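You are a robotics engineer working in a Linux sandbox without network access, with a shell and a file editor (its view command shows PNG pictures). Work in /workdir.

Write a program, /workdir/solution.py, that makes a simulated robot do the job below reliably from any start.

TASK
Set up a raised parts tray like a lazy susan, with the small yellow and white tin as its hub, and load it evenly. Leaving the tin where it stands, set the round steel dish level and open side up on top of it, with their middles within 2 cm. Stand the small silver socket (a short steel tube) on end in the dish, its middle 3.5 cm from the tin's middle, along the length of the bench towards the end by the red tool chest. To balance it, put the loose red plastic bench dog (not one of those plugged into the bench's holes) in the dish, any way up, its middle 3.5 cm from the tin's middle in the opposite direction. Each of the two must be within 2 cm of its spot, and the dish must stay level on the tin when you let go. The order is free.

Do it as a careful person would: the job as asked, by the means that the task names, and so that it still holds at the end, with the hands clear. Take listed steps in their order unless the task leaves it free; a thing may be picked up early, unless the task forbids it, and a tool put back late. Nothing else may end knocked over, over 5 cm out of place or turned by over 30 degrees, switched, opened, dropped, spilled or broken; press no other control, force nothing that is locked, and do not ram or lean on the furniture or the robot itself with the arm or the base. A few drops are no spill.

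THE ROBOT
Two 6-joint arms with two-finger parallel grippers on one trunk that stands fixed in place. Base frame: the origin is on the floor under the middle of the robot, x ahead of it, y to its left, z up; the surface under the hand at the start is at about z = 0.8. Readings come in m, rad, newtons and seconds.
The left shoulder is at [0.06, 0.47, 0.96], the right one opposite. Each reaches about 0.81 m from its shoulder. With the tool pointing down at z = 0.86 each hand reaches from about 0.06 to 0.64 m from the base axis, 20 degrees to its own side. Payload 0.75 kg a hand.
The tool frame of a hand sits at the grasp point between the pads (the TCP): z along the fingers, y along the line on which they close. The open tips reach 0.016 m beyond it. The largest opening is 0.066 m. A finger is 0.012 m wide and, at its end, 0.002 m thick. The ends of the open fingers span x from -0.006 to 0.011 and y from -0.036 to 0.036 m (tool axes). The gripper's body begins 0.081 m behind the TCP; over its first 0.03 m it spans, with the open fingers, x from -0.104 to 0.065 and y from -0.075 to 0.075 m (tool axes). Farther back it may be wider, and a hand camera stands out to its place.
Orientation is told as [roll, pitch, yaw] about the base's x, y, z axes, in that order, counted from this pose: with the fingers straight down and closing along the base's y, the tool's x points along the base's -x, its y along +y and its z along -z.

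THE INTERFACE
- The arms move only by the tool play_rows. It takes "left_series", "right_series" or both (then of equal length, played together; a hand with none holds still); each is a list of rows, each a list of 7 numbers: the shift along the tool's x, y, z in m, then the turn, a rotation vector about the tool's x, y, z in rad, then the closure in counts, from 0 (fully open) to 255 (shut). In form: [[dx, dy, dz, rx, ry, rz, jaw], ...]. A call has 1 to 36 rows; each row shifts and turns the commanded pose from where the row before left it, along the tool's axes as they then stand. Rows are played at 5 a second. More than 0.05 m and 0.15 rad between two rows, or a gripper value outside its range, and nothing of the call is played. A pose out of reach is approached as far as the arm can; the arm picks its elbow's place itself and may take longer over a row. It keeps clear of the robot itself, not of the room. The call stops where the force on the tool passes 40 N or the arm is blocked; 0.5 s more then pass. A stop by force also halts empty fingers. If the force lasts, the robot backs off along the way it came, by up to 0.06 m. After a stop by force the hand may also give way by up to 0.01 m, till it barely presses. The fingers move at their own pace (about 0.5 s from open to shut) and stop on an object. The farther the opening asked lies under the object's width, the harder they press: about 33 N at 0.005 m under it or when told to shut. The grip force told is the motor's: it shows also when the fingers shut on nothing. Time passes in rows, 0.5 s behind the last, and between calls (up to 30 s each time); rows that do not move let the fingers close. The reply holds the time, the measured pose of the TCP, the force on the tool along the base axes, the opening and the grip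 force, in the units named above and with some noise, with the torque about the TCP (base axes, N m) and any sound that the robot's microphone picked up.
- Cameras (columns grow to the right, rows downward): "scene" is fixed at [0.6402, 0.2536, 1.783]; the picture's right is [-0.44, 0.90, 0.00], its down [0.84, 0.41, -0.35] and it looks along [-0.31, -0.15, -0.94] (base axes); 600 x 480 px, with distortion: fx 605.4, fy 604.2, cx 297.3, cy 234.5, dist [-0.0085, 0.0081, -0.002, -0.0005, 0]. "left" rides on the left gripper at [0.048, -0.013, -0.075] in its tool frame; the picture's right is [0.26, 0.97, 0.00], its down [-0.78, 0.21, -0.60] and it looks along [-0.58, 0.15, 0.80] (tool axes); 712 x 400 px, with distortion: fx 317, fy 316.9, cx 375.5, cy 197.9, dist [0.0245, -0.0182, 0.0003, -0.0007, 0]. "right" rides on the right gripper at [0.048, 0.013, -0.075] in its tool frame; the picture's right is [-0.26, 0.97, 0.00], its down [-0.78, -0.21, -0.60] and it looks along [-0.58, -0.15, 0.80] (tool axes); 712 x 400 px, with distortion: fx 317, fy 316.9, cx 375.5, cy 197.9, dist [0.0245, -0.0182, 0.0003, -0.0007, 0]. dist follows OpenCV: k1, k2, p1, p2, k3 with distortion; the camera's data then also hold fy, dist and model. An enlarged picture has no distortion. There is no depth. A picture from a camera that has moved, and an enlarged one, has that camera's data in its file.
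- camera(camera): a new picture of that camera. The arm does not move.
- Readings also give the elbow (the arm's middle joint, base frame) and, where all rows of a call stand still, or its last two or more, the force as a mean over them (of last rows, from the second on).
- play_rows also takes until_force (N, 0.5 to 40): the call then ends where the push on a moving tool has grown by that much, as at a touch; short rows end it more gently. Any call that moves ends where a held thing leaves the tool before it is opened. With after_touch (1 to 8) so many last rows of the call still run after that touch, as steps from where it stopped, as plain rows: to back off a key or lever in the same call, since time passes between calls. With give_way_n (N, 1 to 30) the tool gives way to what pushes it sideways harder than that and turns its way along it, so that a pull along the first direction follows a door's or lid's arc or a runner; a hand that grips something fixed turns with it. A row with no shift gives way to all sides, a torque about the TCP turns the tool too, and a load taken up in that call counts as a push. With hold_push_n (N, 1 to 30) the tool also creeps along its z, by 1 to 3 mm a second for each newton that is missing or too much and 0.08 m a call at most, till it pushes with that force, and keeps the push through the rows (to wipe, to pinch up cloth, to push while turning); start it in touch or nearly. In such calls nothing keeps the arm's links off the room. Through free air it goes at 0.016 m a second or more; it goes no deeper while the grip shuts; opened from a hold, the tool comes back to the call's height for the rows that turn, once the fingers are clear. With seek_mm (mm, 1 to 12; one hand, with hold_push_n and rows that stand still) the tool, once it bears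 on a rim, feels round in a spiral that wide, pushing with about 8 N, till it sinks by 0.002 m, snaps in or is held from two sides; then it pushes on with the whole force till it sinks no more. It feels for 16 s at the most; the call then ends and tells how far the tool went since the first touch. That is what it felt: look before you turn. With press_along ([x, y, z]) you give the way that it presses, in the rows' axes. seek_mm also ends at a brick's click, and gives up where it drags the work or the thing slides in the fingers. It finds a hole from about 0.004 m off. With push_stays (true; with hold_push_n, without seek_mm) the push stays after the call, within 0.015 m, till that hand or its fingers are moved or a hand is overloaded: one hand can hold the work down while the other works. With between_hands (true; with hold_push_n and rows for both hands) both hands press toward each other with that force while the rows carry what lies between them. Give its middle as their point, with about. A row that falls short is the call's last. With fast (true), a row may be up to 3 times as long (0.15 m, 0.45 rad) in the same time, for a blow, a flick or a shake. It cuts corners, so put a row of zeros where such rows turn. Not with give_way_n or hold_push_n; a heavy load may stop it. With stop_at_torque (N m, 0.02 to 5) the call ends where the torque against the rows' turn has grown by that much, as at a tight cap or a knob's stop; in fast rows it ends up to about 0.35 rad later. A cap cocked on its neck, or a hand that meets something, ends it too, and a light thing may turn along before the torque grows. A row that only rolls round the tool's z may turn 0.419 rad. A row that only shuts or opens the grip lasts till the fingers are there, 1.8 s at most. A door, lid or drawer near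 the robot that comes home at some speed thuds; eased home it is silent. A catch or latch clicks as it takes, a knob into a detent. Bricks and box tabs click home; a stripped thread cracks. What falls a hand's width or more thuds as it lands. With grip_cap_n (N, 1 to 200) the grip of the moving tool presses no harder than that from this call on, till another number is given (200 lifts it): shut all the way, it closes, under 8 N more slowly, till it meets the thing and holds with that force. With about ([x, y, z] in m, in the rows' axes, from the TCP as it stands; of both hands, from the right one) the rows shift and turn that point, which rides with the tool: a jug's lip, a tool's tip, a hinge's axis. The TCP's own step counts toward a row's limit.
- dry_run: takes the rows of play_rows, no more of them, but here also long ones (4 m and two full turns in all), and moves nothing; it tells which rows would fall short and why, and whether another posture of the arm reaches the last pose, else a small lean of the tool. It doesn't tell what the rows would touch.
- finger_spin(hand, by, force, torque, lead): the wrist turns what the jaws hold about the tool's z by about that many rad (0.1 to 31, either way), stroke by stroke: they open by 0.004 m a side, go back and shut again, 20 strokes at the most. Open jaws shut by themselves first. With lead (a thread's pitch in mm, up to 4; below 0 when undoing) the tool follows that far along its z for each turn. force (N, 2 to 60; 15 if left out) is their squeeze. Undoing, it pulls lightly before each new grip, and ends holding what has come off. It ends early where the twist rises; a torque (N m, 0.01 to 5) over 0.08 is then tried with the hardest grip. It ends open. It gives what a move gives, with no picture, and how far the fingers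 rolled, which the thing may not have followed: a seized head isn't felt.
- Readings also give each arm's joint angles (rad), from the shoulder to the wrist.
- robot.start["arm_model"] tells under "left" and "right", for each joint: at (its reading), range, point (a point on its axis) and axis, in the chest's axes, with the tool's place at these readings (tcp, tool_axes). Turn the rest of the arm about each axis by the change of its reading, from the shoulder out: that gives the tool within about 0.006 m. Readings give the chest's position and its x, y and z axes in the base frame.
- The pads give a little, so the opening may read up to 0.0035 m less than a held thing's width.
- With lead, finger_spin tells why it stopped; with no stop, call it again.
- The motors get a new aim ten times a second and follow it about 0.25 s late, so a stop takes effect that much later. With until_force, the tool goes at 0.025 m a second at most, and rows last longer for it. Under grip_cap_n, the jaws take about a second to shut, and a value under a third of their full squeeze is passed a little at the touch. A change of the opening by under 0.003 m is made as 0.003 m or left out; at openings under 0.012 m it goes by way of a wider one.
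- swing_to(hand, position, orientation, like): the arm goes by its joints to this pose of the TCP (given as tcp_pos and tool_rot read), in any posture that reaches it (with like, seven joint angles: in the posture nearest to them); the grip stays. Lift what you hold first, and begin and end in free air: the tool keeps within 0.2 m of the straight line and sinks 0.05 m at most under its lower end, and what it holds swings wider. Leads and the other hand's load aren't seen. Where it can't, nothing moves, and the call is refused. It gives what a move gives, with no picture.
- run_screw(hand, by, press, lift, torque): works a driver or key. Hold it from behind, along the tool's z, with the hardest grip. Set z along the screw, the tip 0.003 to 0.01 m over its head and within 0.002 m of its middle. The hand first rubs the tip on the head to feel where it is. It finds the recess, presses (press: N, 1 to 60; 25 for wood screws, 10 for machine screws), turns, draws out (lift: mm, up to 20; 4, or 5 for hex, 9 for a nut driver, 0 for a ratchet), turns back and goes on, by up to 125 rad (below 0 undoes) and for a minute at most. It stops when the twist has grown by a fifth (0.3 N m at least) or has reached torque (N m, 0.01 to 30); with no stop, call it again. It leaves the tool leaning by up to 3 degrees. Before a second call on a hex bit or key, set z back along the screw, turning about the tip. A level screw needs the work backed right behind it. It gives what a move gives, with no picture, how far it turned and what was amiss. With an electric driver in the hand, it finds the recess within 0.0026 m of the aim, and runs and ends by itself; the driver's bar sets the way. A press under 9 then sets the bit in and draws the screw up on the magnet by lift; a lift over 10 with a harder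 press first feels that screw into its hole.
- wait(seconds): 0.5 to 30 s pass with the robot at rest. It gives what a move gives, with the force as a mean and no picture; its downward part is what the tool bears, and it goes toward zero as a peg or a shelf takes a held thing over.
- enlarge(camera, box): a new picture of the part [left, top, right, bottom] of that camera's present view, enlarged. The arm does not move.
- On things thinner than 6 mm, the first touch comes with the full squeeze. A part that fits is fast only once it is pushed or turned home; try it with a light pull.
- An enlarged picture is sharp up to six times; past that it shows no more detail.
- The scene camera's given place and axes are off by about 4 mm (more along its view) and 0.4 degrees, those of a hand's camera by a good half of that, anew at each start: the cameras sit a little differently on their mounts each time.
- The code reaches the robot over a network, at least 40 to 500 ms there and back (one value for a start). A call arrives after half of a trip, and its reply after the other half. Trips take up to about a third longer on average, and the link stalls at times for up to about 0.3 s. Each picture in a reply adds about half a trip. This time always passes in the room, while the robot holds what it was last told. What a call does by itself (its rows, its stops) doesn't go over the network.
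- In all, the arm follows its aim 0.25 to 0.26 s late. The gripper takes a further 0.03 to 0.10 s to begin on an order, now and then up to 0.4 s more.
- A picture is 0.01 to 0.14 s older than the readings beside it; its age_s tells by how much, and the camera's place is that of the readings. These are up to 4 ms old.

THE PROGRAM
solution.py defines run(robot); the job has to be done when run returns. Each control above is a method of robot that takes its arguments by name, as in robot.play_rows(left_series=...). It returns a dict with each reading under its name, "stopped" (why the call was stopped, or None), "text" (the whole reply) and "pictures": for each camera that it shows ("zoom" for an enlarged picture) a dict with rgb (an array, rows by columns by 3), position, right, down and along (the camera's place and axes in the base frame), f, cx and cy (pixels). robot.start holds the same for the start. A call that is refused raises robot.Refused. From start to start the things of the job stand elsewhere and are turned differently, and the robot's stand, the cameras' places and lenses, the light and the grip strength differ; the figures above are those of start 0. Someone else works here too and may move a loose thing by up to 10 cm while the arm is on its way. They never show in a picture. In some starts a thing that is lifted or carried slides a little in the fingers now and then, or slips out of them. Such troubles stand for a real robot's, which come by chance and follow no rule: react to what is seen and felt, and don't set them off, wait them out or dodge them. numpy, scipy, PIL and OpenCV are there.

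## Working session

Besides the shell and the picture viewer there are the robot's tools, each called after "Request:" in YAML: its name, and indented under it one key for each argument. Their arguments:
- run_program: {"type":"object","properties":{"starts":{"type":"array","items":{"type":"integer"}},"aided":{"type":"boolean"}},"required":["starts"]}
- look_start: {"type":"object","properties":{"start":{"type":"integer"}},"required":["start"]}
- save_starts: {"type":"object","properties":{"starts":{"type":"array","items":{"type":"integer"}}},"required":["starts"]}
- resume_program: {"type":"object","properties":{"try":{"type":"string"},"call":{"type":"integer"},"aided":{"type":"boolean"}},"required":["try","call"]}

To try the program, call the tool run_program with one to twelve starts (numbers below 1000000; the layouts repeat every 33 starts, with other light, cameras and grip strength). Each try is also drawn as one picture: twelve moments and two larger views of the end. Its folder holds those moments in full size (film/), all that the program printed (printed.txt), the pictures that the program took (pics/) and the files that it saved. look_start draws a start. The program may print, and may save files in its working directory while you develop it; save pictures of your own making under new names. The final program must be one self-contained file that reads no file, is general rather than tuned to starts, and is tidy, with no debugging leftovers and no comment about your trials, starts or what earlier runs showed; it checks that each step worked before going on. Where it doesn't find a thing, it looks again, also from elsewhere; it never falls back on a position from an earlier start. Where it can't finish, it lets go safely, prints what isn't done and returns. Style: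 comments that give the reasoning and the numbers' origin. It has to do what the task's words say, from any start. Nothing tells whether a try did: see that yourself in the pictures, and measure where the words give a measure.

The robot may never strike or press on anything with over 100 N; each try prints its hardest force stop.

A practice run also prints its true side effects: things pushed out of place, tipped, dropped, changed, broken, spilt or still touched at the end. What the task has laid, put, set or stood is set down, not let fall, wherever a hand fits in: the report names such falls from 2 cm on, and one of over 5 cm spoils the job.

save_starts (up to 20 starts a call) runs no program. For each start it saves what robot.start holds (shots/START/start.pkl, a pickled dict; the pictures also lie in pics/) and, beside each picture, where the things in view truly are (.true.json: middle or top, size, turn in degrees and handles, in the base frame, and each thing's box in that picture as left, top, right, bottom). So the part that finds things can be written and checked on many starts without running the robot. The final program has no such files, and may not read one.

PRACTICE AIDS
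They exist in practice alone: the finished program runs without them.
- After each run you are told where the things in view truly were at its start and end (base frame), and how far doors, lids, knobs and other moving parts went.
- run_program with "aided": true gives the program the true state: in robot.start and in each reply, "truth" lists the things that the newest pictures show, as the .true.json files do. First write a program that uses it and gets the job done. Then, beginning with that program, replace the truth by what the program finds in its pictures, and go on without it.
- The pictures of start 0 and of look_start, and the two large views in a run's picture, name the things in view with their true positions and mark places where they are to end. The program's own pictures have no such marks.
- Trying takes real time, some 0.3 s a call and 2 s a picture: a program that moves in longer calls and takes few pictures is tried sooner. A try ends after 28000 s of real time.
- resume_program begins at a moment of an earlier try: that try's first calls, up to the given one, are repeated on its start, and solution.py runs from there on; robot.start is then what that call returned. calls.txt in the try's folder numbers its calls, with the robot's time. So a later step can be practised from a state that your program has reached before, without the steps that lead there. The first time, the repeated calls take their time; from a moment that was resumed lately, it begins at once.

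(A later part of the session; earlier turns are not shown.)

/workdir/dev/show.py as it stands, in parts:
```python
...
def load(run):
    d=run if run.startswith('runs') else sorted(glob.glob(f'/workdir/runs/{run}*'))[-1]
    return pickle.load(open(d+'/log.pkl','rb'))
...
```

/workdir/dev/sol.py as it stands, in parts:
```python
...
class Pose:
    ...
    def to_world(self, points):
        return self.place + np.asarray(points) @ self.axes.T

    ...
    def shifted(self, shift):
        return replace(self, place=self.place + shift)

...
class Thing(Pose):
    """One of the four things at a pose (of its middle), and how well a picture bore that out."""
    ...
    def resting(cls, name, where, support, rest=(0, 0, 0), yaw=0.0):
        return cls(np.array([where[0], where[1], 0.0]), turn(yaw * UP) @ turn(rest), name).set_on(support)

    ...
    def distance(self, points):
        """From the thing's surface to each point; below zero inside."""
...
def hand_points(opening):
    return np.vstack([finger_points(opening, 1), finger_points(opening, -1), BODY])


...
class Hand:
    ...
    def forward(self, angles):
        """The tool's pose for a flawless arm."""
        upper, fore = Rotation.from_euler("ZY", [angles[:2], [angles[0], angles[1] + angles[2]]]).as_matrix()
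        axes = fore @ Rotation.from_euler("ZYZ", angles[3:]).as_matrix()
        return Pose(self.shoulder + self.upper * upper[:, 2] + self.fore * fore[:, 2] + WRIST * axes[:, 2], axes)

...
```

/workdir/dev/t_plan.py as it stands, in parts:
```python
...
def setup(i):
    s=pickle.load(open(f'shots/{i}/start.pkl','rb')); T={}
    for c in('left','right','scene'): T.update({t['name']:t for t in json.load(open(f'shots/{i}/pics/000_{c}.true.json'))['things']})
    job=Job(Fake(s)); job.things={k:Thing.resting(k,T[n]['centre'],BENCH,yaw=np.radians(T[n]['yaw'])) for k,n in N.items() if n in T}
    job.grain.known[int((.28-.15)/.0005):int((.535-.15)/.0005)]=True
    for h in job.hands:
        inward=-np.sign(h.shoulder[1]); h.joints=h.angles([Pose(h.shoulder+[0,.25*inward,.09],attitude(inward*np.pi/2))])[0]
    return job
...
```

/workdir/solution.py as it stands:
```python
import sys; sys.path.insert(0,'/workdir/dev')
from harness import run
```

```bash
cd /workdir && cat src/2_vision.py
```

```text
class View:
    """A picture, the pose of its camera (right, down, along), and maps made from it."""

    def __init__(self, picture):
        self.rgb = np.asarray(picture["rgb"], np.float32)
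        self.height, self.width = self.rgb.shape[:2]
        u, _, vt = np.linalg.svd(np.array([picture[k] for k in ("right", "down", "along")], float).T)
        self.pose = Pose(np.array(picture["position"], float), u @ vt)
        self.focal = np.array([picture["f"], picture.get("fy", picture["f"])], float)
        self.centre = np.array([picture["cx"], picture["cy"]], float)
        self.dist = np.array(picture.get("dist", np.zeros(5)), float)
        self.clear = np.ones((self.height, self.width), np.float32)     # 0 where a finger is in the way
        self._edges = {}

        # Colour ratios hold in sun and shade alike. Warmth is 0.5 to 0.8 for wood and the dog, and near 0
        # for steel. Hue is about 0.8 for the sticker's yellow and 0.35 to 0.65 for wood, by the camera's
        # colour cast; the dog's red has under half the wood's hue.
        r, g, b = cv2.split(blur(self.rgb, 1.0))
        self.warmth = warmth = (r - b) / (r + 6)
        hue = (g - b) / (np.maximum(r - b, 0) + 3)
        wood_hue = float(np.median(np.r_[hue[(warmth > 0.45) & (hue > 0.3)], np.full(5000, 0.5)]))
        self.grey = ramp(warmth, 0.42, 0.2)
        self.red = ramp(warmth, 0.25, 0.4) * ramp(hue / wood_hue, 0.72, 0.48)
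        self.redness = (r - g) / (r + g + 12)
        self.yellow = ramp(warmth, 0.08, 0.16) * ramp(hue, 0.55, 0.7)
        self.wood = (1 - self.grey) * (1 - self.red)

    def seen_from(self, pose):
        other = copy.copy(self)
        other.pose = pose
        return other

    def project(self, points):
        local = self.pose.to_local(points)
        depth = np.maximum(local[..., 2], 1e-3)
        x, y = local[..., 0] / depth, local[..., 1] / depth
        if self.dist.any():
            k1, k2, p1, p2, k3 = self.dist
            r2 = np.minimum(x * x + y * y, 2.5)      # the lens model only holds inside the picture
            gain = 1 + r2 * (k1 + r2 * (k2 + r2 * k3))
            x, y = (x * gain + 2 * p1 * x * y + p2 * (r2 + 2 * x * x),
                    y * gain + p1 * (r2 + 2 * y * y) + 2 * p2 * x * y)
        return np.stack([x, y], -1) * self.focal + self.centre

    def on_level(self, pixels, height):
        """Where the rays through these pixels meet a level plane."""
        pixels = np.asarray(pixels, float)
        flat = cv2.undistortPoints(((pixels - self.centre) / self.focal).reshape(-1, 1, 2), np.eye(3), self.dist)
        rays = np.concatenate([flat.reshape(pixels.shape), np.ones(pixels.shape[:-1] + (1,))], -1) @ self.pose.axes.T
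        return self.pose.place + rays * (height - self.pose.place[2]) / np.minimum(rays[..., 2:], -1e-3)

    def pixels_per_metre(self, place):
        return self.focal[0] / max(self.pose.to_local(place)[2], 0.03)

    def sample(self, image, points):
        """The image's values at a 2-D array of world points; 0 outside the picture."""
        pixels = np.clip(self.project(points), -9, 9999).astype(np.float32)
        return cv2.remap(image, pixels[..., 0], pixels[..., 1], cv2.INTER_LINEAR)

    def shows(self, points):
        """The share of these points that are in the picture and not behind a finger."""
        return float(self.sample(self.clear, np.reshape(points, (1, -1, 3))).mean())

    def hide(self, points):
        """Mark a convex body that stands in front of everything else."""
        hull = cv2.convexHull(np.clip(self.project(points), -5000, 5000).astype(np.int32))
        cv2.fillConvexPoly(self.clear, hull, 0)
        cv2.polylines(self.clear, [hull], True, 0, 5)

    def edges(self, sigma):
        """Per pixel: the colour gradient's strength and direction, and the gradient of greyness."""
        sigma = float(2 ** (np.round(2 * np.log2(np.clip(sigma, 1, 8))) / 2))
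        if sigma not in self._edges:
            def slopes(image):
                return [cv2.Sobel(image, cv2.CV_32F, *d, scale=1 / 8) for d in ((1, 0), (0, 1))]
            # Slopes are squared before they are smoothed, which keeps thin lines: steel on steel shows little else.
            gx, gy = slopes(np.log(blur(self.rgb, 0.9) + 10))
            xx, xy, yy = (blur(product.mean(2), 0.7 * sigma) for product in (gx * gx, gx * gy, gy * gy))
            # A step of 6 % in brightness has a slope of 0.02 and counts half: the camera's noise
            # stays below that, and no single glint outweighs the rest of an outline.
            energy = xx + yy + 0.02 ** 2
            maps = [(xx - yy) / energy, 2 * xy / energy, *slopes(sigma * blur(self.grey, sigma))]
            self._edges[sigma] = np.dstack(maps).reshape(-1, 4)
        return self._edges[sigma]

    def support(self, lines, sigma):
        """How well the picture bears out polylines (trials x points x 3), each from about 0 to 1.

        Returns the match with edges of any kind, and that with a step from steel on the
        line's left to wood on its right. Hidden parts count neither for nor against.
        """
        pixels = self.project(lines)
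        along = unit(np.diff(pixels, axis=-2))
        x, y = np.moveaxis(np.rint((pixels[:, 1:] + pixels[:, :-1]) / 2), -1, 0)
        inside = (x >= 0) & (x < self.width) & (y >= 0) & (y < self.height)
        index = np.where(inside, y * self.width + x, 0).astype(np.intp)
        seen = self.clear.ravel()[index] * inside
        maps = self.edges(sigma)[index]
        nx, ny = along[..., 1], -along[..., 0]
        edge = maps[..., 0] * (nx * nx - ny * ny) + maps[..., 1] * 2 * nx * ny
        step = (maps[..., 2] * nx + maps[..., 3] * ny) / 0.35       # slope of a full, slightly soft step
        count = 0.85 * seen.sum(-1) + 0.15 * seen.shape[-1]
        return (edge * seen).sum(-1) / count, (step * seen).sum(-1) / count


def rate_dish(view, places, axes, sigma):
    """Three rings: both edges of the rolled rim, and the wall's lower edge, seen from inside or outside."""
    spokes = ring(1, 0, 90)
    eye = np.einsum("nij,ni->nj", axes, view.pose.place - places)
    # All in the dish's section, as (radius, height over its middle).
    bead = np.array([DISH_RADIUS - BEAD, DISH_HEIGHT / 2 - BEAD])
    sight = unit(np.stack(np.broadcast_arrays(eye @ spokes.T, eye[:, 2:]), -1) - bead)
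    outside = (sight @ [np.cos(WALL_SLOPE), -np.sin(WALL_SLOPE)] > 0)[..., None]
    across = BEAD * sight[..., ::-1] * [1, -1]
    corner = np.array([FLOOR_RADIUS, FLOOR_HEIGHT - DISH_HEIGHT / 2])
    (outline, step), (inner, _), (middle, _) = (
        view.support(placed(section[..., :1] * spokes + section[..., 1:] * UP, places, axes), sigma)
        for section in (np.where(outside, corner + [SHEET, -SHEET], bead + across), bead - across,
                        np.where(outside, bead + across, corner)))
    return 0.3 * outline + 0.3 * step + 0.15 * inner + 0.25 * middle


def rate_tin(view, places, axes, sigma):
    rim, step = view.support(placed(ring(TIN_RADIUS - 0.0003, TIN_HEIGHT / 2 - 0.001, 60), places, axes), sigma)
    dot, hole = view.support(placed(ring(STICKER_RADIUS, STICKER_HEIGHT - TIN_HEIGHT / 2), places, axes), sigma)
    return 0.3 * rim + 0.25 * step + 0.2 * dot - 0.25 * hole


def rate_tin_foot(view, places, axes, sigma):
    """What shows of the tin under the dish: the near half of its steel foot, between wood and label, and its sides."""
    side = unit(np.cross(UP, view.pose.place - places))
    frame = np.stack([np.cross(side, UP), side, np.broadcast_to(UP, side.shape)], -1)
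    arc = np.roll(ring(TIN_RADIUS - 0.0005, 0.001 - TIN_HEIGHT / 2, 60)[:-1], 14, 0)[:29]
    rise = np.outer(np.linspace(0.003, 0.015, 5), UP)
    edge, step = view.support(placed(np.vstack([arc[0] + rise[::-1], arc, arc[-1] + rise]), places, frame), sigma)
    _, label = view.support(placed(arc[4:-4] + (LABEL_HEIGHT - 0.001) * UP, places, frame), sigma)
    return (edge + step - label) / 2


def rate_socket(view, places, axes, sigma):
    """The outline of a tube: both rings of the end that faces the camera, two sides, the far end's arc."""
    eye = view.pose.place - places
    facing = np.sum(unit(eye) * axes[:, :, 2], -1)
    axis = axes[:, :, 2] * np.where(facing < 0, -1, 1)[:, None]
    side = unit(np.cross(axis, eye))
    frame = np.stack([np.cross(side, axis), side, axis], -1)
    near, far = ring(SOCKET_RADIUS, SOCKET_HEIGHT / 2), ring(SOCKET_RADIUS, -SOCKET_HEIGHT / 2)
    outline = np.vstack([near[6:18], np.linspace(near[18], far[18], 8, endpoint=False), far[18:24], far[:6],
                         np.linspace(far[6], near[6], 9)])
    edge, step = view.support(placed(outline, places, frame), sigma)
    end, _ = view.support(placed(near, places, frame), sigma)
    bore, _ = view.support(placed(ring(BORE_RADIUS, SOCKET_HEIGHT / 2), places, frame), sigma)
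    share = 0.5 * ramp(np.abs(facing), 0.1, 0.5)        # seen from the side, the end shows no rings
    lying = 1 - np.abs(axes[:, 2, 2])                   # then its sides would fit any straight edge, too
    return (1 - share) * edge + share * (end + bore) / 2 + 0.3 * step - 0.12 * lying


def rate_dog(view, places, axes, sigma):
    """The silhouette's overlap with red (intersection over union), and the drop in redness along its edge.

    The dog's mirror image in the dish is red too, but blurred and dimmer. So only red of
    over half the greatest strength counts against a silhouette that leaves it out.
    """
    scale = min(1.0, 2.0 / sigma)
    size = int(view.pixels_per_metre(places[0]) * 0.09 * scale) + 1
    corner = view.project(places[0]) - size / 2 / scale
    window = np.array([[scale, 0, -corner[0] * scale], [0, scale, -corner[1] * scale]])
    clear, red, redness, rgb = (cv2.warpAffine(image, window, (size, size))
                                for image in (view.clear, view.red * view.clear, view.redness, view.rgb))
    strength = red * (rgb[..., 0] - rgb[..., 1])
    strong = red * ramp(strength / (np.percentile(strength, 96) + 1), 0.4, 0.7)
    # Summed over an area, a field's divergence is its flow through that area's edge.
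    slope = np.array(np.gradient(blur(redness, 1.2)))
    flow = -slope * clear / (np.hypot(*slope) + 0.02)
    maps = np.dstack([red, clear - strong, np.gradient(flow[0], axis=0) + np.gradient(flow[1], axis=1)]).astype(np.float32)
    parts = [((view.project(placed(part, places, axes)) - corner) * scale * 16).astype(np.int32)
             for part in PARTS["dog"]]
    rates, strong_area = [], strong.sum()
    for outlines in zip(*parts):
        mask = np.zeros((size, size), np.uint8)
        for outline in outlines:
            cv2.fillConvexPoly(mask, cv2.convexHull(outline), 1, shift=4)
        common, rest, edge = np.array(cv2.mean(maps, mask)[:3]) * cv2.countNonZero(mask)
        union = strong_area + rest + 1
        rates.append(0.6 * common / union + 0.6 * edge / (4 * np.sqrt(union)))
    return np.array(rates)


RATE = {"dish": rate_dish, "tin": rate_tin, "socket": rate_socket, "dog": rate_dog}


def search(rate, spread, rounds, count):
    """Maximise rate(trials, fineness) around zero by the cross-entropy method.

    The fineness runs from 0 to 1 over the rounds, so that a coarse look leads into a sharp one.
    """
    random = np.random.default_rng(0)
    free = np.flatnonzero(spread)
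    best, shape = np.zeros(len(spread)), np.eye(len(free))
    for fineness in np.minimum(1, np.linspace(0, 1.4, rounds)):
        steps = random.multivariate_normal(np.zeros(len(free)), shape, count)
        steps[0] = 0
        trials = np.tile(best, (count, 1))
        trials[:, free] += steps * spread[free]
        rates = rate(trials, fineness)
        order = np.argsort(-rates)
        best = trials[order[0]]
        elite = steps[order[:count // 8]] - steps[order[0]]
        shape = 0.8 * elite.T @ elite / len(elite) + 0.08 * shape
    return best, float(rates[order[0]])


def refine(thing, views, shift, twist=(0, 0, 0), pivot=None, rounds=9, rate=None):
    """Fit a thing to pictures. shift and twist: how far it may be off along and about the pivot's axes."""
    pivot, rate = pivot or Pose(thing.place), rate or RATE[thing.name]

    def poses(trials):
        turns = turn(trials[:, 3:] @ pivot.axes.T)
        return pivot.to_world(trials[:, :3]) + turns @ (thing.place - pivot.place), turns @ thing.axes

    def mean_rate(trials, fineness):
        coarse = np.clip(max(shift) / 3, 0.0008, 0.003 if thing.name != "socket" else 0.0012)
        detail = coarse ** (1 - fineness) * 0.0004 ** fineness
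        return np.mean([rate(view, *poses(trials), detail * view.pixels_per_metre(thing.place)) for view in views], 0)

    best, fit = search(mean_rate, np.array([*shift, *twist], float), rounds, 100 if thing.name == "dog" else 400)
    places, axes = poses(best[None])
    return replace(thing, place=places[0], axes=axes[0], fit=fit)


def refine_resting(thing, views, doubt):
    """Fit a thing that may have shifted and turned a little on its support, but not tipped."""
    return refine(thing, views, (doubt, doubt, 0), (0, 0, 0.08 if thing.name == "dog" or thing.lean > 0.5 else 0))


def fit_resting(name, views, near, support, doubt):
    """The best of a thing's ways to rest on a level support, within about doubt of the sight line to near."""
    pixel = views[0].project(near)
    tries = []
    for rest in RESTS[name]:
        round_about_vertical = name != "dog" and not any(rest)
        yaws = [0.0] if round_about_vertical else np.arange(12) * np.pi / 6
        guesses = [Thing.resting(name, near, support, rest, yaw) for yaw in yaws]
        place = views[0].on_level(pixel, guesses[0].place[2])
        twist = (0, 0, 0 if round_about_vertical else 0.25)
        if len(guesses) > 1:
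            rates = RATE[name](views[0], np.tile(place, (len(yaws), 1)), np.array([g.axes for g in guesses]),
                               0.0012 * views[0].pixels_per_metre(place))
            guesses = [guesses[i] for i in np.argsort(-rates)[:2]] if name == "dog" else guesses[:6]
        tries += [refine(replace(guess, place=place), views, (doubt, doubt, 0), twist) for guess in guesses]
    best = max(tries, key=lambda thing: thing.fit)
    return right_way_round(best, views[0]) if name == "socket" and best.lean > 0.5 else best


def right_way_round(socket, view):
    """A lying socket with its own z towards its hexagon. A groove 4 mm off its middle marks the other end."""
    axis = socket.axes[:, 2]
    arc = socket.place + SOCKET_RADIUS * turn(np.outer(np.linspace(-1, 1, 9), axis)) @ UP
    (ahead, behind), _ = view.support(np.array([arc + 0.004 * axis, arc - 0.004 * axis]), 1)
    return socket if behind > ahead else replace(socket, axes=socket.axes * [1, -1, -1])


# Where things are looked for: the part of the bench that an arm can reach, in 2 mm cells.
CELL = 0.002
SEARCH_X, SEARCH_Y = np.arange(0.2, 0.76, CELL), np.arange(-0.76, 0.76, CELL)
LOAD_HEIGHT = 0.02                   # of the middle of what shows of the socket or the dog, however they rest


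def level_grid(xs, ys, height):
    return np.dstack([*np.meshgrid(xs, ys, indexing="ij"), np.full((len(xs), len(ys)), height)])


def ring_mean(image, inner, outer):
    """The mean over a ring about each cell."""
    offsets = np.arange(-int(outer / CELL), int(outer / CELL) + 1) * CELL
    radius = np.hypot(*np.meshgrid(offsets, offsets))
    kernel = ((radius >= inner) & (radius <= outer)).astype(np.float32)
    return cv2.filter2D(image, -1, kernel / kernel.sum(), borderType=cv2.BORDER_CONSTANT)


def colours(views, grid):
    """Grey, red, yellow and pallor as these views show them on a grid, and where they show it at all."""
    maps = sum(np.array([view.sample(image * view.clear, grid)
                         for image in (view.grey, view.red, view.yellow, 1 - view.warmth, 1)]) for view in views)
    return maps / np.maximum(maps[-1], 0.5)


def sightings(name, views):
    """The likeliest places of a thing in wide views, by its colour and size, best first."""
    height = {"dish": DISH_HEIGHT, "tin": STICKER_HEIGHT}.get(name, LOAD_HEIGHT)
    grid = level_grid(SEARCH_X, SEARCH_Y, BENCH + height)
    grey, red, yellow, pallor, shown = colours(views, grid)
    wood = (shown - grey) * (1 - red)
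    if name == "dish":
        likely = ring_mean(grey, 0, 0.07) * ring_mean(grey, 0.062, 0.072) * ring_mean(wood, 0.078, 0.088)
    elif name == "tin":
        likely = ring_mean(grey, 0.015, 0.034) ** 2 * ring_mean(wood, 0.04, 0.06) * (0.3 + ring_mean(yellow, 0, 0.008))
    elif name == "socket":
        # It mirrors the wood and may be far from grey, but it is always paler than the wood round it.
        around = ring_mean(wood, 0.014, 0.022)
        likely = ramp(ring_mean(pallor, 0, 0.008) * around / (ring_mean(pallor * wood, 0.014, 0.022) + 0.01), 1.1, 1.7) * around ** 2
    else:
        likely = ring_mean(red, 0, 0.022) * (0.3 + ring_mean(1 - red, 0.035, 0.045)) * (0.5 + ring_mean(wood, 0.03, 0.05))
    within_reach = ramp(grid[..., 0], 0.8, 0.55)
    return peaks(likely * within_reach, grid, 20, 0.025 if name == "socket" else 0.045)


def sockets_in(dish, view, count):
    """The likeliest places of the socket on the dish's floor, where only its outline tells it."""
    offsets = np.arange(-FLOOR_RADIUS, FLOOR_RADIUS, 0.0015)
    grid = level_grid(dish.place[0] + offsets, dish.place[1] + offsets, dish.foot + FLOOR_HEIGHT + 0.012).reshape(-1, 3)
    grid = grid[apart(grid, dish.place) < FLOOR_RADIUS - 0.005]
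    turns = [np.eye(3)] + [turn(yaw * UP) @ turn(RESTS["socket"][1]) for yaw in np.arange(8) * np.pi / 8]
    likely = np.max([rate_socket(view, grid, np.tile(axes, (len(grid), 1, 1)), 0.001 * view.pixels_per_metre(dish.place))
                     for axes in turns], 0)
    return peaks(likely, grid, count, 0.015)


def peaks(likely, grid, count, spacing):
    found = []
    while len(found) < count and likely.max() > 0.03:
        found.append(grid[np.unravel_index(likely.argmax(), likely.shape)])
        likely[apart(grid, found[-1]) < spacing] = 0
    return found


class GrainMap:
    """The bench top's grain and scratches as seen from straight above."""

    STEP = 0.0005                    # about one pixel of a hand camera over the bench
    CORNER = np.array([0.15, -0.9])
    SHAPE = (1600, 3600)
    PATCH = 24                       # half the side of a matched patch, in cells

    def __init__(self):
        self.grain = np.zeros(self.SHAPE, np.float32)
        self.known = np.zeros(self.SHAPE, bool)

    def flatten(self, view, low, high):
        """A view's grain between two corner cells, freed of the light; and where it is wood."""
        grid = level_grid(*(self.CORNER[k] + self.STEP * np.arange(low[k], high[k]) for k in (0, 1)), BENCH)
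        wood = view.sample(view.wood * view.clear * (view.rgb[..., 0] > 14), grid)
        wood = cv2.erode((blur(wood, 1.5) > 0.5).astype(np.float32), np.ones((7, 7), np.uint8))
        light = np.log(view.sample(view.rgb, grid) @ np.float32([0.3, 0.6, 0.1]) + 4)
        grain = (blur(light, 1) - blur(light * wood, 3) / (blur(wood, 3) + 1e-4)) * wood
        # Long streaks would match anywhere along the bench, so most of them is taken out.
        grain = (grain - 0.7 * cv2.GaussianBlur(grain, (0, 0), sigmaX=10, sigmaY=0.01)) * wood
        return grain / np.sqrt(blur(grain * grain, 5) / (blur(wood, 5) + 1e-3) + 1e-5), wood > 0, grid

    def cell(self, place):
        return np.clip(((np.asarray(place)[..., :2] - self.CORNER) / self.STEP).astype(int), 0, self.SHAPE)

    def is_wood(self, places):
        return self.known[tuple(np.moveaxis(self.cell(places), -1, 0))]

    def add(self, view):
        cells = self.cell(view.on_level([[x, y] for x in (0, view.width) for y in (0, view.height)], BENCH))
        low, high = cells.min(0), cells.max(0)
        if (high - low).min() > 20:
            grain, wood, _ = self.flatten(view, low, high)
            window = np.s_[low[0]:high[0], low[1]:high[1]]
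            np.copyto(self.grain[window], grain, where=wood & ~self.known[window])
            self.known[window] |= wood

    def matches(self, view, reach):
        """Pairs of places: where the view puts a patch of wood, and where the map has it."""
        ahead = view.pose.place + 0.12 * unit(view.pose.axes[:, 2] * [1, 1, 0])
        low = np.clip(self.cell(ahead) - 400, 0, np.array(self.SHAPE) - 800)
        grain, wood, grid = self.flatten(view, low, low + 800)
        half, wide = self.PATCH, self.PATCH + reach
        seen, mapped = [], []
        for i in range(half, 800 - half, half):
            for j in range(half, 800 - half, half):
                a, b = low + (i, j)
                patch = np.s_[i - half:i + half, j - half:j + half]
                if (wood[patch].mean() < 0.7 or not (wide <= a <= self.SHAPE[0] - wide and wide <= b <= self.SHAPE[1] - wide)
                        or self.known[a - half:a + half, b - half:b + half].mean() < 0.3):
                    continue
                match = cv2.matchTemplate(self.grain[a - wide:a + wide, b - wide:b + wide], grain[patch], cv2.TM_CCORR)
                _, peak, _, (x, y) = cv2.minMaxLoc(match)
                if 0 < x < 2 * reach and 0 < y < 2 * reach and peak > 0.2 * np.sum(grain[patch] ** 2):
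                    # A parabola through the peak and its neighbours gives the fraction of a cell.
                    before, after = match[[y - 1, y], [x, x - 1]], match[[y + 1, y], [x, x + 1]]
                    offset = np.array([y, x]) - reach + 0.5 * (before - after) / (before + after - 2 * peak - 1e-6)
                    seen.append(grid[i, j])
                    mapped.append(grid[i, j, :2] + offset * self.STEP)
        return np.reshape(seen, (-1, 3)), np.reshape(mapped, (-1, 2))

    def locate(self, view, trust):
        """The pose of a hand's camera that lines its picture up with the map, or None.

        trust: how far the view's own pose may be off (rad, m). It settles what a small patch of wood leaves open.
        """
        def pose_at(x):
            return Pose(view.pose.place + x[3:], turn(x[:3]) @ view.pose.axes)

        def misses(x, rays, mapped):
            pose = pose_at(x)
            rays = rays @ pose.axes.T
            return (pose.place + rays * (BENCH - pose.place[2]) / rays[:, 2:])[:, :2] - mapped

        def cost(x, rays, mapped):
            return np.r_[misses(x, rays, mapped).ravel() / self.STEP, x / np.repeat(trust, 3)]

        x = np.zeros(6)
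        for reach in (int(2 * (trust[1] + 0.15 * trust[0]) / self.STEP) + 10, 12, 5):
            seen, mapped = self.matches(view.seen_from(pose_at(x)), reach)
            if len(seen) >= 12 and reach > 12:
                _, agree = cv2.estimateAffine2D(np.float32(seen[:, :2]), np.float32(mapped),
                                                ransacReprojThreshold=0.002, maxIters=5000)
                seen, mapped = seen[agree.ravel() > 0], mapped[agree.ravel() > 0]
            if len(seen) < 8:
                return None
            rays = pose_at(x).to_local(seen)
            x = least_squares(cost, x, args=(rays, mapped), loss="cauchy").x
        # By chance about one patch in ten would land this near; a true match has nearly all of them.
        good = np.linalg.norm(misses(x, rays, mapped), axis=1) < 0.0006
        return pose_at(x) if good.sum() >= 20 and good.mean() > 0.6 else None
```

```bash
cd /workdir && cat dev/harness.py dev/build.py dev/brief.sh dev/t_lying.py dev/t_fallen.py dev/t_plan.py; bash dev/brief.sh 024_start199
```

```text
"""Runs dev/sol.py with recording: trace.txt (text), log.pkl (pictures, fits, truth)."""
import sys, os, time, pickle, traceback, shutil, importlib.util
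import numpy as np, cv2
shutil.copy('/workdir/dev/sol.py','sol_used.txt')
spec=importlib.util.spec_from_file_location('sol','/workdir/dev/sol.py'); sol=importlib.util.module_from_spec(spec); sys.modules['sol']=sol; spec.loader.exec_module(sol)
from sol import *
np.set_printoptions(precision=1,suppress=True,linewidth=200)
N=dict(dish='steel parts dish',tin='small wax polish tin',socket='thirteen millimetre socket',dog='bench dog')
LOG=[]; OUT=open('trace.txt','w'); S=dict(truth={},t=0,pic=0,calls=0,depth=0)
def say(*a): print(f"[{S['t']:5.1f} c{S['calls']} p{S['pic']}]",*a,file=OUT,flush=True)
def mm(v): return np.round(np.asarray(v)*1e3,1)
HANDS=[]
class Rec:
    def __init__(s,robot): s.r=robot; s.start=robot.start; s.Refused=robot.Refused; s.note(robot.start)
    def note(s,r):
        S['t']=r.get('time',S['t'])
        for t in r.get('truth',[]):
            o=S['truth'].get(t['name']); held=[h.held.name for h in HANDS if h.held]
            if o and t['name'] in N.values() and t['name'] not in [N[n] for n in held] and (np.linalg.norm(np.array(t['centre'])-o['centre'])>0.004 or abs(t['tilt']-o['tilt'])>6):
                say('MOVED',t['name'],o['centre'],'->',t['centre'],'tilt',t['tilt'],'since pic',o['at'])
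            S['truth'][t['name']]=dict(t,at=S['pic'])
    def __getattr__(s,name):
        def call(**kw):
            r=getattr(s.r,name)(**kw); S['calls']+=1
            if r.get('pictures'):
                S['pic']+=1; k,p=next(iter(r['pictures'].items()))
                s.note(r); LOG.append(dict(kind='pic',n=S['pic'],cam=kw.get('camera'),zoom=k=='zoom',pic=dict(p,rgb=cv2.imencode('.png',np.asarray(p['rgb']))[1]),truth=dict(S['truth']),t=S['t']))
            else: s.note(r)
            if r.get('stopped'): say('STOPPED',r['stopped'])
            for line in r['text'].split('\n'):
                if 'sound' in line or 'heard' in line: say('SOUND',line)
            return r
        return call
def truth(name):
    t=S['truth'].get(N[name]); return t
def tdesc(th):
    t=truth(th.name)
    o=f"{th.name} fit {th.fit:.2f} at {mm(th.place)} foot {mm(th.foot)} lean {np.degrees(th.lean):.1f}"
    if t: o+=f" | true{'' if t['at']==S['pic'] else '(old)'} d {mm(th.place-t['centre'])} foot {t['foot_top_z'][0]*1e3:.0f} tilt {t['tilt']}"
    return o
def wrap(obj,name,after,before=None):
    f=getattr(obj,name)
    def g(*a,**k):
        b=before(*a,**k) if before else None
        r=f(*a,**k); after(r,b,*a,**k); return r
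    setattr(obj,name,g)
wrap(Hand,'__init__',lambda r,b,h,*a:HANDS.append(h))
def rec_fit(th,tag,views): LOG.append(dict(kind='fit',n=S['pic'],tag=tag,name=th.name,place=th.place,axes=th.axes,fit=th.fit,cam=(views[-1].pose.place,views[-1].pose.axes)))
def enter(*a,**k): S['depth']+=1
def a_rest(r,b,name,views,*a,**k): S['depth']-=1; say('  rest',tdesc(r)); rec_fit(r,'rest',views)
def a_ref(r,b,thing,views,*a,**k):
    if not S['depth']: say('  fit',tdesc(r),'moved',mm(r.place-thing.place),f'{np.degrees(r.angle_to(thing)):.1f}'); rec_fit(r,'fit',views)
wrap(sol,'fit_resting',a_rest,enter); wrap(sol,'refine',a_ref)
def a_look(r,b,h,*a,**k):
    say(f' look {h.side} located {h.located} pose {mm(h.pose.place)} jump {mm(h.pose.place-b.place)} {np.degrees(h.pose.angle_to(b)):.1f}deg errors {mm(h.errors)}')
    LOG.append(dict(kind='look',n=S['pic'],side=h.side,located=h.located,pose=(h.pose.place,h.pose.axes),mount=(h.mount.place,h.mount.axes),opening=h.opening,joints=h.joints,errors=h.errors,held=h.held and (h.held.name,h.held.place,h.held.axes)))
wrap(Hand,'look',a_look,lambda h,*a,**k:h.pose)
def a_follow(r,b,h,poses,*a,**k):
    say(f' follow {h.side} n {len(poses)} to {mm(poses[-1].place)} err {mm(h.pose.place-poses[-1].place)} {np.degrees(h.pose.angle_to(poses[-1])):.1f}deg q {np.round(h.joints,2).tolist()} sag {mm(h.sag).round().astype(int).tolist()}')
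    LOG.append(dict(kind='move',side=h.side,before=b,goal=h.angles(poses),joints=h.joints,aim=h.inverse([h.aim])[0],sag=h.sag,held=h.held and h.held.name))
wrap(Hand,'follow',a_follow,lambda h,*a,**k:(h.joints,h.inverse([h.aim])[0]))
wrap(Hand,'set_openings',lambda r,b,h,*o,**k:say(f' jaw {h.side} {o[-1]*1e3:.0f} -> {h.opening*1e3:.1f} force {h.squeeze} shift {mm(h.pose.place-b.place)}'),lambda h,*a,**k:h.pose)
def a_hold(r,b,job,h,*a,**k):
    if not h.held: return
    t=truth(h.held.name); o=''
    if t and 'off' in S:
        loc=h.pose.to_local(np.array(t['centre'])+S['off']); o=f"true {mm(loc)} err {mm(h.held.place-loc)} tilt {t['tilt']} foot {t['foot_top_z'][0]}"
    say(f'  HELD {h.held.name} {mm(h.held.place)} lean {np.degrees(h.pose.carry(h.held).lean):.0f} width {h.opening*1e3:.1f} |',o)
def a_survey(r,b,job):
    if 'off' not in S and truth('tin') and 'tin' in job.things: S['off']=(job.things['tin'].place-truth('tin')['centre'])*[1,1,0]
    say('SURVEYED',' '.join(f"{t.name} {t.fit:.2f}"+(f" {mm(t.place-truth(t.name)['centre']-S['off'])}" if truth(t.name) and 'off' in S else f" at {mm(t.place)}") for t in job.things.values()))
wrap(Job,'survey',a_survey)
wrap(Job,'check_tin',lambda r,b,job:say('TIN moved',mm(job.things['tin'].place-b.place),f"fit {job.things['tin'].fit:.2f}",'err',mm(job.things['tin'].place-truth('tin')['centre']-S['off']) if 'off' in S else ''),lambda job:job.things['tin'])
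wrap(Job,'withdraw',lambda *a:None,lambda job,h:h.held and say('RELEASE',h.held.name,f"foot over support {mm(h.pose.carry(h.held).foot-job.things[h.held.name].foot)}"))
wrap(Job,'check_hold',a_hold)
def a_plan(p,b,job):
    if p: say(f'PLAN {p.thing.name} {p.hand.side} cost {p.cost:.2f} spot {mm(p.spot)} tilt {np.degrees(np.arccos(-p.grasp.tool.axes[2,2])):.0f} width {p.grasp.width}')
wrap(Job,'next_plan',a_plan)
for n in ('pick','set_down','peer'): wrap(Job,n,lambda *a,**k:None,lambda *a,n=n,**k:say(n.upper()))
def both(*a): say('PRINT',*a); print(*a)
sol.print=both
def run(robot):
    t=time.time(); c=time.process_time()
    try:
        if os.path.exists('/workdir/dev/scenario.py'):
            g=dict(globals()); exec(open('/workdir/dev/scenario.py').read(),g); g['scenario'](Rec(robot))
        else: sol.run(Rec(robot))
    except Exception: say(traceback.format_exc()); print(traceback.format_exc()[-600:])
    finally:
        pickle.dump(LOG,open('log.pkl','wb')); print(f"sim {S['t']:.0f}s real {time.time()-t:.0f}s cpu {time.process_time()-c:.0f}s pics {S['pic']}")
import glob,sys
src='\n\n'.join(open(f).read().rstrip('\n')+'\n' for f in sorted(glob.glob('/workdir/src/[0-9]_*.py')))
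open('/workdir/dev/sol.py','w').write(src)
if len(sys.argv)>1:
    open('/workdir/solution.py','w').write(src if sys.argv[1]=='final' else "import sys; sys.path.insert(0,'/workdir/dev')\nfrom harness import run\n")
#!/bin/bash
for d in /workdir/runs/$1*; do echo "== $d"; grep -E 'SURVEYED|PLAN|HELD|TIN|RELEASE|PRINT|STOP|SOUND|MOVED|Error|located False' $d/trace.txt | sed 's/ pose .*//' | cut -c1-190; done
import sys; sys.path.insert(0,'/workdir/dev')
from t_plan import *
rng=np.random.default_rng(int(sys.argv[1]))
for i in map(int,sys.argv[2:]):
  for where in('bench','dish'):
    job=setup(i); d=job.things['dish']=job.raised_dish(); yaw=rng.random()*6.28
    if where=='bench':
        while True:
            p=d.place+rng.uniform(-.25,.25,3)
            if .3<p[0]<.52 and apart(p,d.place)>.12 and p[1]<d.place[1] and apart(p,job.things['dog'].place)>.06: break
        z=BENCH
    else: a=rng.random()*6.28; p=d.place+rng.uniform(.01,.045)*np.array([np.cos(a),np.sin(a),0]); z=d.foot+FLOOR_HEIGHT
    job.things['dog']=Thing.resting('dog',job.spot('dog'),job.spot('dog')[2],yaw=rng.random()*6)
    job.things['socket']=Thing.resting('socket',p,z,RESTS['socket'][1],yaw)
    if job.things['dog'].distance(job.things['socket'].points).min()<0: continue
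    o=play(job)
    print(i,where,'OK' if not job.left_to_do() else 'FAIL',o,flush=True)
"""t_fallen.py name seed starts: a load at a random rest near the tin, the dish still on the bench."""
import sys; sys.path.insert(0,'/workdir/dev')
from t_plan import *
name=sys.argv[1]; rng=np.random.default_rng(int(sys.argv[2])); ok=n=0
for i in map(int,sys.argv[3:]):
  for k in range(2):
    job=setup(i); tin=job.things['tin']
    while True:
        a=rng.random()*6.28; p=tin.place+rng.uniform(.045,.10)*np.array([np.cos(a),np.sin(a),0]); r=rng.choice([1,2,2,2,4] if name=='dog' else [1])
        th=Thing.resting(name,p,BENCH,RESTS[name][r],rng.random()*6.28)
        if .29<p[0]<.52 and all(o.distance(th.to_world(skin(name))).min()>0 for o in job.others(name)): break
    job.things[name]=th; gap=tin.distance(th.to_world(skin(name))).min(); o=play(job); good=not job.left_to_do(); ok+=good; n+=1
    print(i,'rest',r,f'gap {gap*1e3:.0f} dir {np.degrees(a):.0f}','OK' if good else 'FAIL',o,flush=True)
print('total',ok,n)
import sys; sys.path.insert(0,'/workdir/dev')
from sol import *
import pickle,json,time
np.set_printoptions(precision=2,suppress=True,linewidth=160)
N=dict(dish='steel parts dish',tin='small wax polish tin',socket='thirteen millimetre socket',dog='bench dog')
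class Fake:
    def __init__(s,start): s.start=start
def desc(h,t): return f't{np.degrees(np.arccos(min(1,-t.axes[2,2]))):2.0f} s{h.strain([t])[0]:.1f}'
def setup(i):
    s=pickle.load(open(f'shots/{i}/start.pkl','rb')); T={}
    for c in('left','right','scene'): T.update({t['name']:t for t in json.load(open(f'shots/{i}/pics/000_{c}.true.json'))['things']})
    job=Job(Fake(s)); job.things={k:Thing.resting(k,T[n]['centre'],BENCH,yaw=np.radians(T[n]['yaw'])) for k,n in N.items() if n in T}
    job.grain.known[int((.28-.15)/.0005):int((.535-.15)/.0005)]=True
    for h in job.hands:
        inward=-np.sign(h.shoulder[1]); h.joints=h.angles([Pose(h.shoulder+[0,.25*inward,.09],attitude(inward*np.pi/2))])[0]
    return job
def play(job):
    o='';t0=time.time()
    for _ in range(10):
        if not job.left_to_do(): break
        try: p=job.next_plan()
        except Setback as e: o+=f' | {e}'; break
        k=p.thing.name; held=p.grasp.tool.relative(p.thing)
        tool,_=best_set_down(p.hand,p.grasp.tool.shifted(.02*UP),held,p.spot,job.others(k),p.grasp.width)
        o+=f' | {k} {p.hand.side[0]} w{p.grasp.width*1e3:.0f}{"n" if p.grasp.play<PLAY else ""} {p.cost:.1f} {desc(p.hand,p.grasp.tool)}>{desc(p.hand,tool)}'+(f' HALT {p.spot[:2]}' if p.spot[2]==BENCH else '')
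        job.things[k]=tool.carry(held)
    return o+f' {time.time()-t0:.0f}s'
if __name__=='__main__':
    for i in map(int,sys.argv[1:]): print(f'{i:2d}',play(setup(i)),flush=True)
== /workdir/runs/024_start199
[  5.1 c14 p12] SURVEYED dish 0.82 [-0.4  2.1  0. ] tin 0.74 [0. 0. 0.] dog 1.03 [-0.2 -0.8  0.5] socket 1.03 [ 1.  -0.4  0. ]
[  5.1 c14 p12] PLAN dog right cost 0.71 spot [ 440. -160.  800.] tilt 0 width 0.027
[ 44.4 c27 p17]   HELD dog [ 2.7 -0.3 16.5] lean 1 width 27.0 | true [ 2.9  0.7 16.3] err [-0.1 -0.9  0.2] tilt 0 foot 0.824
[ 47.6 c29 p18]   HELD dog [ 2.6 -0.4 16.9] lean 1 width 27.0 | true [ 3.8  0.6 16.3] err [-1.2 -1.   0.6] tilt 1 foot 0.823
[ 52.1 c31 p19]   HELD dog [ 2.6 -0.3 16.8] lean 0 width 27.0 | true [ 5.1  0.5 16.7] err [-2.5 -0.9  0. ] tilt 0 foot 0.822
[ 69.5 c43 p20] RELEASE dog foot over support 0.4
[ 82.9 c52 p24] SURVEYED dish 0.82 [-0.6  2.1  0. ] tin 0.74 [ 0. -0.  0.] dog 1.03 [ 0.7 -2.3 -0.5] socket 1.04 [ 1.2 -0.3  0. ]
[ 82.9 c52 p24] PLAN dish left cost 0.91 spot [343.7  79.4 872. ] tilt 20 width 0.002
[112.0 c66 p30]   HELD dish [  0.7 -61.9  39.2] lean 0 width 3.8 | true [  2.3 -64.1  39.5] err [-1.6  2.3 -0.3] tilt 1 foot 0.817
[117.8 c69 p32]   HELD dish [  0.8 -61.4  38.9] lean 1 width 3.8 | true [  0.8 -62.8  39.6] err [-0.   1.4 -0.6] tilt 1 foot 0.845
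[125.6 c73 p35]   HELD dish [ -0.7 -61.5  42.3] lean 4 width 3.5 | true [ -0.7 -60.7  43.3] err [ 0.1 -0.7 -1.1] tilt 4 foot 0.908
[144.8 c85 p36] RELEASE dish foot over support -1.3
[156.0 c92 p39] SURVEYED tin 0.74 [-1.  1.  0.] dish 0.78 [-0.7  0.6  0. ] dog 1.03 [ 0.7 -2.3 -0.5] socket 1.03 [ 1.  -0.3  0. ]
[172.4 c97 p40] TIN moved [0. 0. 0.] fit 0.74 err [-1.  1.  0.]
[172.4 c97 p40] PLAN dog right cost 1.32 spot [343.7  44.4 886. ] tilt 20 width 0.027
[199.7 c110 p45]   HELD dog [ 6.6 -0.4 15.2] lean 2 width 27.0 | true [ 5.6 -0.6 14.6] err [1.  0.2 0.6] tilt 0 foot 0.823
[204.0 c111 p45] STOPPED stopped in row 7 (right hand): the held thing left the tool; the commanded
[204.0 c111 p45] PRINT Setback: the right arm was stopped: stopped in row 7 (right hand): the held thing left the tool; the commanded
[212.9 c126 p57] SURVEYED tin 0.74 [-1.  1.  0.] dish 0.78 [-0.8  0.7  0. ] dog 1.03 [ 0.9 -1.4 -0.5] socket 1.04 [ 1.1 -0.4  0. ]
[212.9 c126 p57] PLAN dog right cost 1.29 spot [343.7  44.4 886. ] tilt 20 width 0.027
[250.3 c139 p62]   HELD dog [ 4.9 -0.2 14.4] lean 1 width 27.0 | true [ 4.5  0.5 13.9] err [ 0.5 -0.7  0.5] tilt 1 foot 0.823
[253.4 c141 p63]   HELD dog [ 4.8 -0.4 14.8] lean 3 width 27.0 | true [ 4.6  0.4 13.8] err [ 0.2 -0.8  1. ] tilt 2 foot 0.835
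[258.4 c143 p64]   HELD dog [ 4.7 -0.4 15.1] lean 1 width 27.0 | true [ 5.4 -1.  15.2] err [-0.7  0.6 -0.1] tilt 3 foot 0.906
[273.1 c153 p65] RELEASE dog foot over support 0.3
[283.9 c160 p68] SURVEYED tin 0.74 [-1.  1.  0.] dish 0.72 [-0.3  0.4  0. ] dog 0.88 [-0.9 -0.4  0.5] socket 1.03 [ 1.1 -0.4  0. ]
[283.9 c160 p68] PLAN socket left cost 1.59 spot [343.7 114.4 886. ] tilt 20 width 0.018
[296.1 c162 p68] MOVED bench dog [0.341, 0.051, 0.906] -> [0.359, 0.073, 0.906] tilt 0 since pic 68
[313.6 c173 p73]   HELD socket [5.1 0.  8.2] lean 0 width 17.3 | true [ 5.3 -1.2  6.8] err [-0.2  1.2  1.4] tilt 0 foot 0.827
[318.1 c175 p74]   HELD socket [5.1 0.  8.2] lean 0 width 17.2 | true [4.  0.6 6.6] err [ 1.  -0.6  1.6] tilt 2 foot 0.908
[332.7 c185 p75] RELEASE socket foot over support -1.9
[342.9 c192 p78] SURVEYED tin 0.74 [-1.  1.  0.] dish 0.74 [-0.6  0.5  0. ] dog 0.98 [-0.1  0.3  0.5] socket 0.77 [-0.8  0.7  0. ]
[342.9 c192 p78] PLAN dog left cost 0.74 spot [343.7  44.4 886. ] tilt 10 width 0.027
[371.7 c205 p83]   HELD dog [ 6.6  0.1 14.1] lean 0 width 27.0 | true [ 6.1  0.4 14.4] err [ 0.5 -0.3 -0.3] tilt 0 foot 0.911
[375.0 c207 p84]   HELD dog [ 6.7 -0.1 14. ] lean 1 width 27.0 | true [ 6.2  0.  14.8] err [ 0.5 -0.2 -0.7] tilt 1 foot 0.907
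[388.1 c216 p85] RELEASE dog foot over support 0.8
[398.7 c223 p88] SURVEYED tin 0.74 [-1.  1.  0.] dish 0.70 [-0.2  0.3  0. ] dog 0.88 [-0.4  0.5  0.5] socket 0.76 [-0.8  0.7  0. ]
[398.7 c223 p88] PRINT The dish is on the tin, with the socket and the dog at their spots.
```

```bash
cd /workdir && grep -n -A8 'PLAN socket left' runs/024_start199/trace.txt | cut -c1-220; for s in 198 207; do bash dev/brief.sh 024_start$s | head -40; done
```

```text
237:[283.9 c160 p68] PLAN socket left cost 1.59 spot [343.7 114.4 886. ] tilt 20 width 0.018
238-[283.9 c160 p68] PICK
239-[290.0 c161 p68]  jaw left 66 -> 65.8 force 0.0 shift [-0.4  0.1 -3.1]
240-[296.1 c162 p68] MOVED bench dog [0.341, 0.051, 0.906] -> [0.359, 0.073, 0.906] tilt 0 since pic 68
241-[296.1 c162 p68]  follow left n 25 to [506.6  61.3 905.1] err [ 1.9 -0.5  4.1] 0.7deg q [-0.74, 0.92, 0.82, 0.02, 1.1, 0.08] sag [0, 0, 0, 0, 0, 0]
242-[296.1 c163 p69]  look left located True pose [509.6  59.  908.6] jump [ 1.1 -1.8 -0.6] 0.2deg errors [ 14.6  -5.9   1.8 -40.  -44.6  -7.7  -3.6  -5.2  -1.9]
243-[296.1 c163 p69]   rest socket fit 1.03 at [527.8  40.1 814. ] foot 800.0 lean 0.0 | true d [ 5.8 -6.9  0. ] foot 800 tilt 0
244-[296.1 c163 p69]   fit socket fit 1.04 at [528.1  40.  814. ] foot 800.0 lean 0.0 | true d [ 6.1 -7.   0. ] foot 800 tilt 0 moved [ 0.2 -0.1  0. ] 0.0
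245-[299.8 c164 p69]  jaw left 42 -> 41.9 force 0.1 shift [0.7 0.4 0.5]
== /workdir/runs/024_start198
[  4.3 c14 p12] SURVEYED dish 0.81 [2.  1.7 0. ] tin 0.81 [0. 0. 0.] dog 0.99 [-0.5 -1.7  0.5] socket 1.11 [ 0.1 -1.7  0. ]
[  4.3 c14 p12] PLAN socket right cost 0.74 spot [320. -60. 800.] tilt 10 width 0.018
[ 36.5 c27 p17]   HELD socket [ 3.3 -0.   3.3] lean 0 width 17.1 | true [2.3 0.5 3.6] err [ 1.  -0.5 -0.3] tilt 0 foot 0.823
[ 36.5 c27 p17] PRINT Setback: the right hand cannot set the socket down.
[ 36.5 c27 p17] PRINT Setback: the right hand cannot set the socket down.
[ 36.5 c27 p17] PRINT Setback: the right hand cannot set the socket down.
[ 36.5 c27 p17] PRINT Setback: the right hand cannot set the socket down.
[ 36.5 c27 p17] PRINT Setback: the right hand cannot set the socket down.
[ 36.5 c27 p17] PRINT Setback: the right hand cannot set the socket down.
[ 36.5 c27 p17] PRINT Setback: the right hand cannot set the socket down.
[ 36.5 c27 p17] PRINT Setback: the right hand cannot set the socket down.
[ 36.5 c27 p17] PRINT Setback: the right hand cannot set the socket down.
[ 36.5 c27 p17] PRINT Setback: the right hand cannot set the socket down.
[ 36.5 c27 p17] PRINT Setback: the right hand cannot set the socket down.
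[ 36.5 c27 p17] PRINT Setback: the right hand cannot set the socket down.
[ 36.5 c27 p17] PRINT Setback: the right hand cannot set the socket down.
[ 36.5 c27 p17] PRINT Setback: the right hand cannot set the socket down.
[ 36.5 c27 p17] PRINT Not done: the dish and the dog and the socket.
== /workdir/runs/024_start207
[  4.7 c13 p11] SURVEYED dish 0.78 [0.9 1.2 0. ] tin 0.81 [0. 0. 0.] dog 1.00 [ 0.4 -0.8  0.5] socket 1.08 [ 0.7 -1.3  0. ]
[  4.7 c13 p11] PLAN socket right cost 0.62 spot [320. -20. 800.] tilt 10 width 0.018
[ 36.0 c27 p16]   HELD socket [ 1.7 -0.   3.9] lean 0 width 14.4 | true [2.7 1.9 2.9] err [-1.  -1.9  1. ] tilt 2 foot 0.821
[ 36.0 c27 p16] PRINT Setback: the right hand cannot set the socket down.
[ 36.0 c27 p16] PRINT Setback: the right hand cannot set the socket down.
[ 36.0 c27 p16] PRINT Setback: the right hand cannot set the socket down.
[ 36.0 c27 p16] PRINT Setback: the right hand cannot set the socket down.
[ 36.0 c27 p16] PRINT Setback: the right hand cannot set the socket down.
[ 36.0 c27 p16] PRINT Setback: the right hand cannot set the socket down.
[ 36.0 c27 p16] PRINT Setback: the right hand cannot set the socket down.
[ 36.0 c27 p16] PRINT Setback: the right hand cannot set the socket down.
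[ 36.0 c27 p16] PRINT Setback: the right hand cannot set the socket down.
[ 36.0 c27 p16] PRINT Setback: the right hand cannot set the socket down.
[ 36.0 c27 p16] PRINT Setback: the right hand cannot set the socket down.
[ 36.0 c27 p16] PRINT Setback: the right hand cannot set the socket down.
[ 36.0 c27 p16] PRINT Setback: the right hand cannot set the socket down.
[ 36.0 c27 p16] PRINT Setback: the right hand cannot set the socket down.
[ 36.0 c27 p16] PRINT Not done: the dish and the dog and the socket.
```

```bash
cd /workdir && export OMP_NUM_THREADS=1 && python dev/build.py && cat > /tmp/c199.py <<'E'
import sys; sys.path.insert(0,'/workdir/dev')
from t_plan import *
L=pickle.load(open('runs/024_start199/log.pkl','rb'))
job=setup(1); h=job.hands[0]
idx=[i for i,e in enumerate(L) if e['kind']=='pic' and e['n']==69][0]
mv=[e for e in L[:idx] if e['kind']=='move'][-1]
lk=[e for e in L[idx:] if e['kind']=='look'][0]
dog=Thing.resting('dog',[.3437,.0444],.886)
print(mv['side'],h.shoulder)
for q in mv['goal']:
    p=h.forward(q+lk['errors'][:6]).shifted(lk['errors'][6:])
    print(np.round(p.place,3), round(dog.distance(p.to_world(hand_points(.066))).min(),3))
E
python /tmp/c199.py; ls runs/024_start199; grep -n 'c16[0-3]\|^16[0-3]' runs/024_start199/calls.txt | head
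```

```text
left [0.06 0.47 0.96]
[0.06 0.22 1.05] 0.292
[0.08 0.21 1.04] 0.273
[0.1  0.2  1.03] 0.255
[0.12 0.2  1.03] 0.236
[0.13 0.19 1.02] 0.217
[0.15 0.18 1.01] 0.198
[0.17 0.17 1.01] 0.179
[0.19 0.17 1.  ] 0.161
[0.21 0.16 0.99] 0.143
[0.23 0.15 0.99] 0.126
[0.24 0.14 0.98] 0.11
[0.26 0.14 0.97] 0.095
[0.28 0.13 0.97] 0.084
[0.3  0.12 0.96] 0.068
[0.32 0.11 0.96] 0.047
[0.34 0.11 0.96] 0.034
[0.36 0.1  0.96] 0.03
[0.38 0.09 0.96] 0.021
[0.4  0.09 0.95] 0.017
[0.42 0.08 0.96] 0.031
[0.45 0.08 0.95] 0.044
[0.47 0.07 0.95] 0.056
[0.49 0.07 0.93] 0.061
[0.51 0.06 0.91] 0.067
[0.51 0.06 0.91] 0.067
calls.txt
film
film.png
log.pkl
pics
printed.txt
sol_used.txt
solution.py
trace.txt
160:160 287.8 s enlarge
161:161 290.0 s play_rows
162:162 296.1 s play_rows
163:163 296.5 s camera
```

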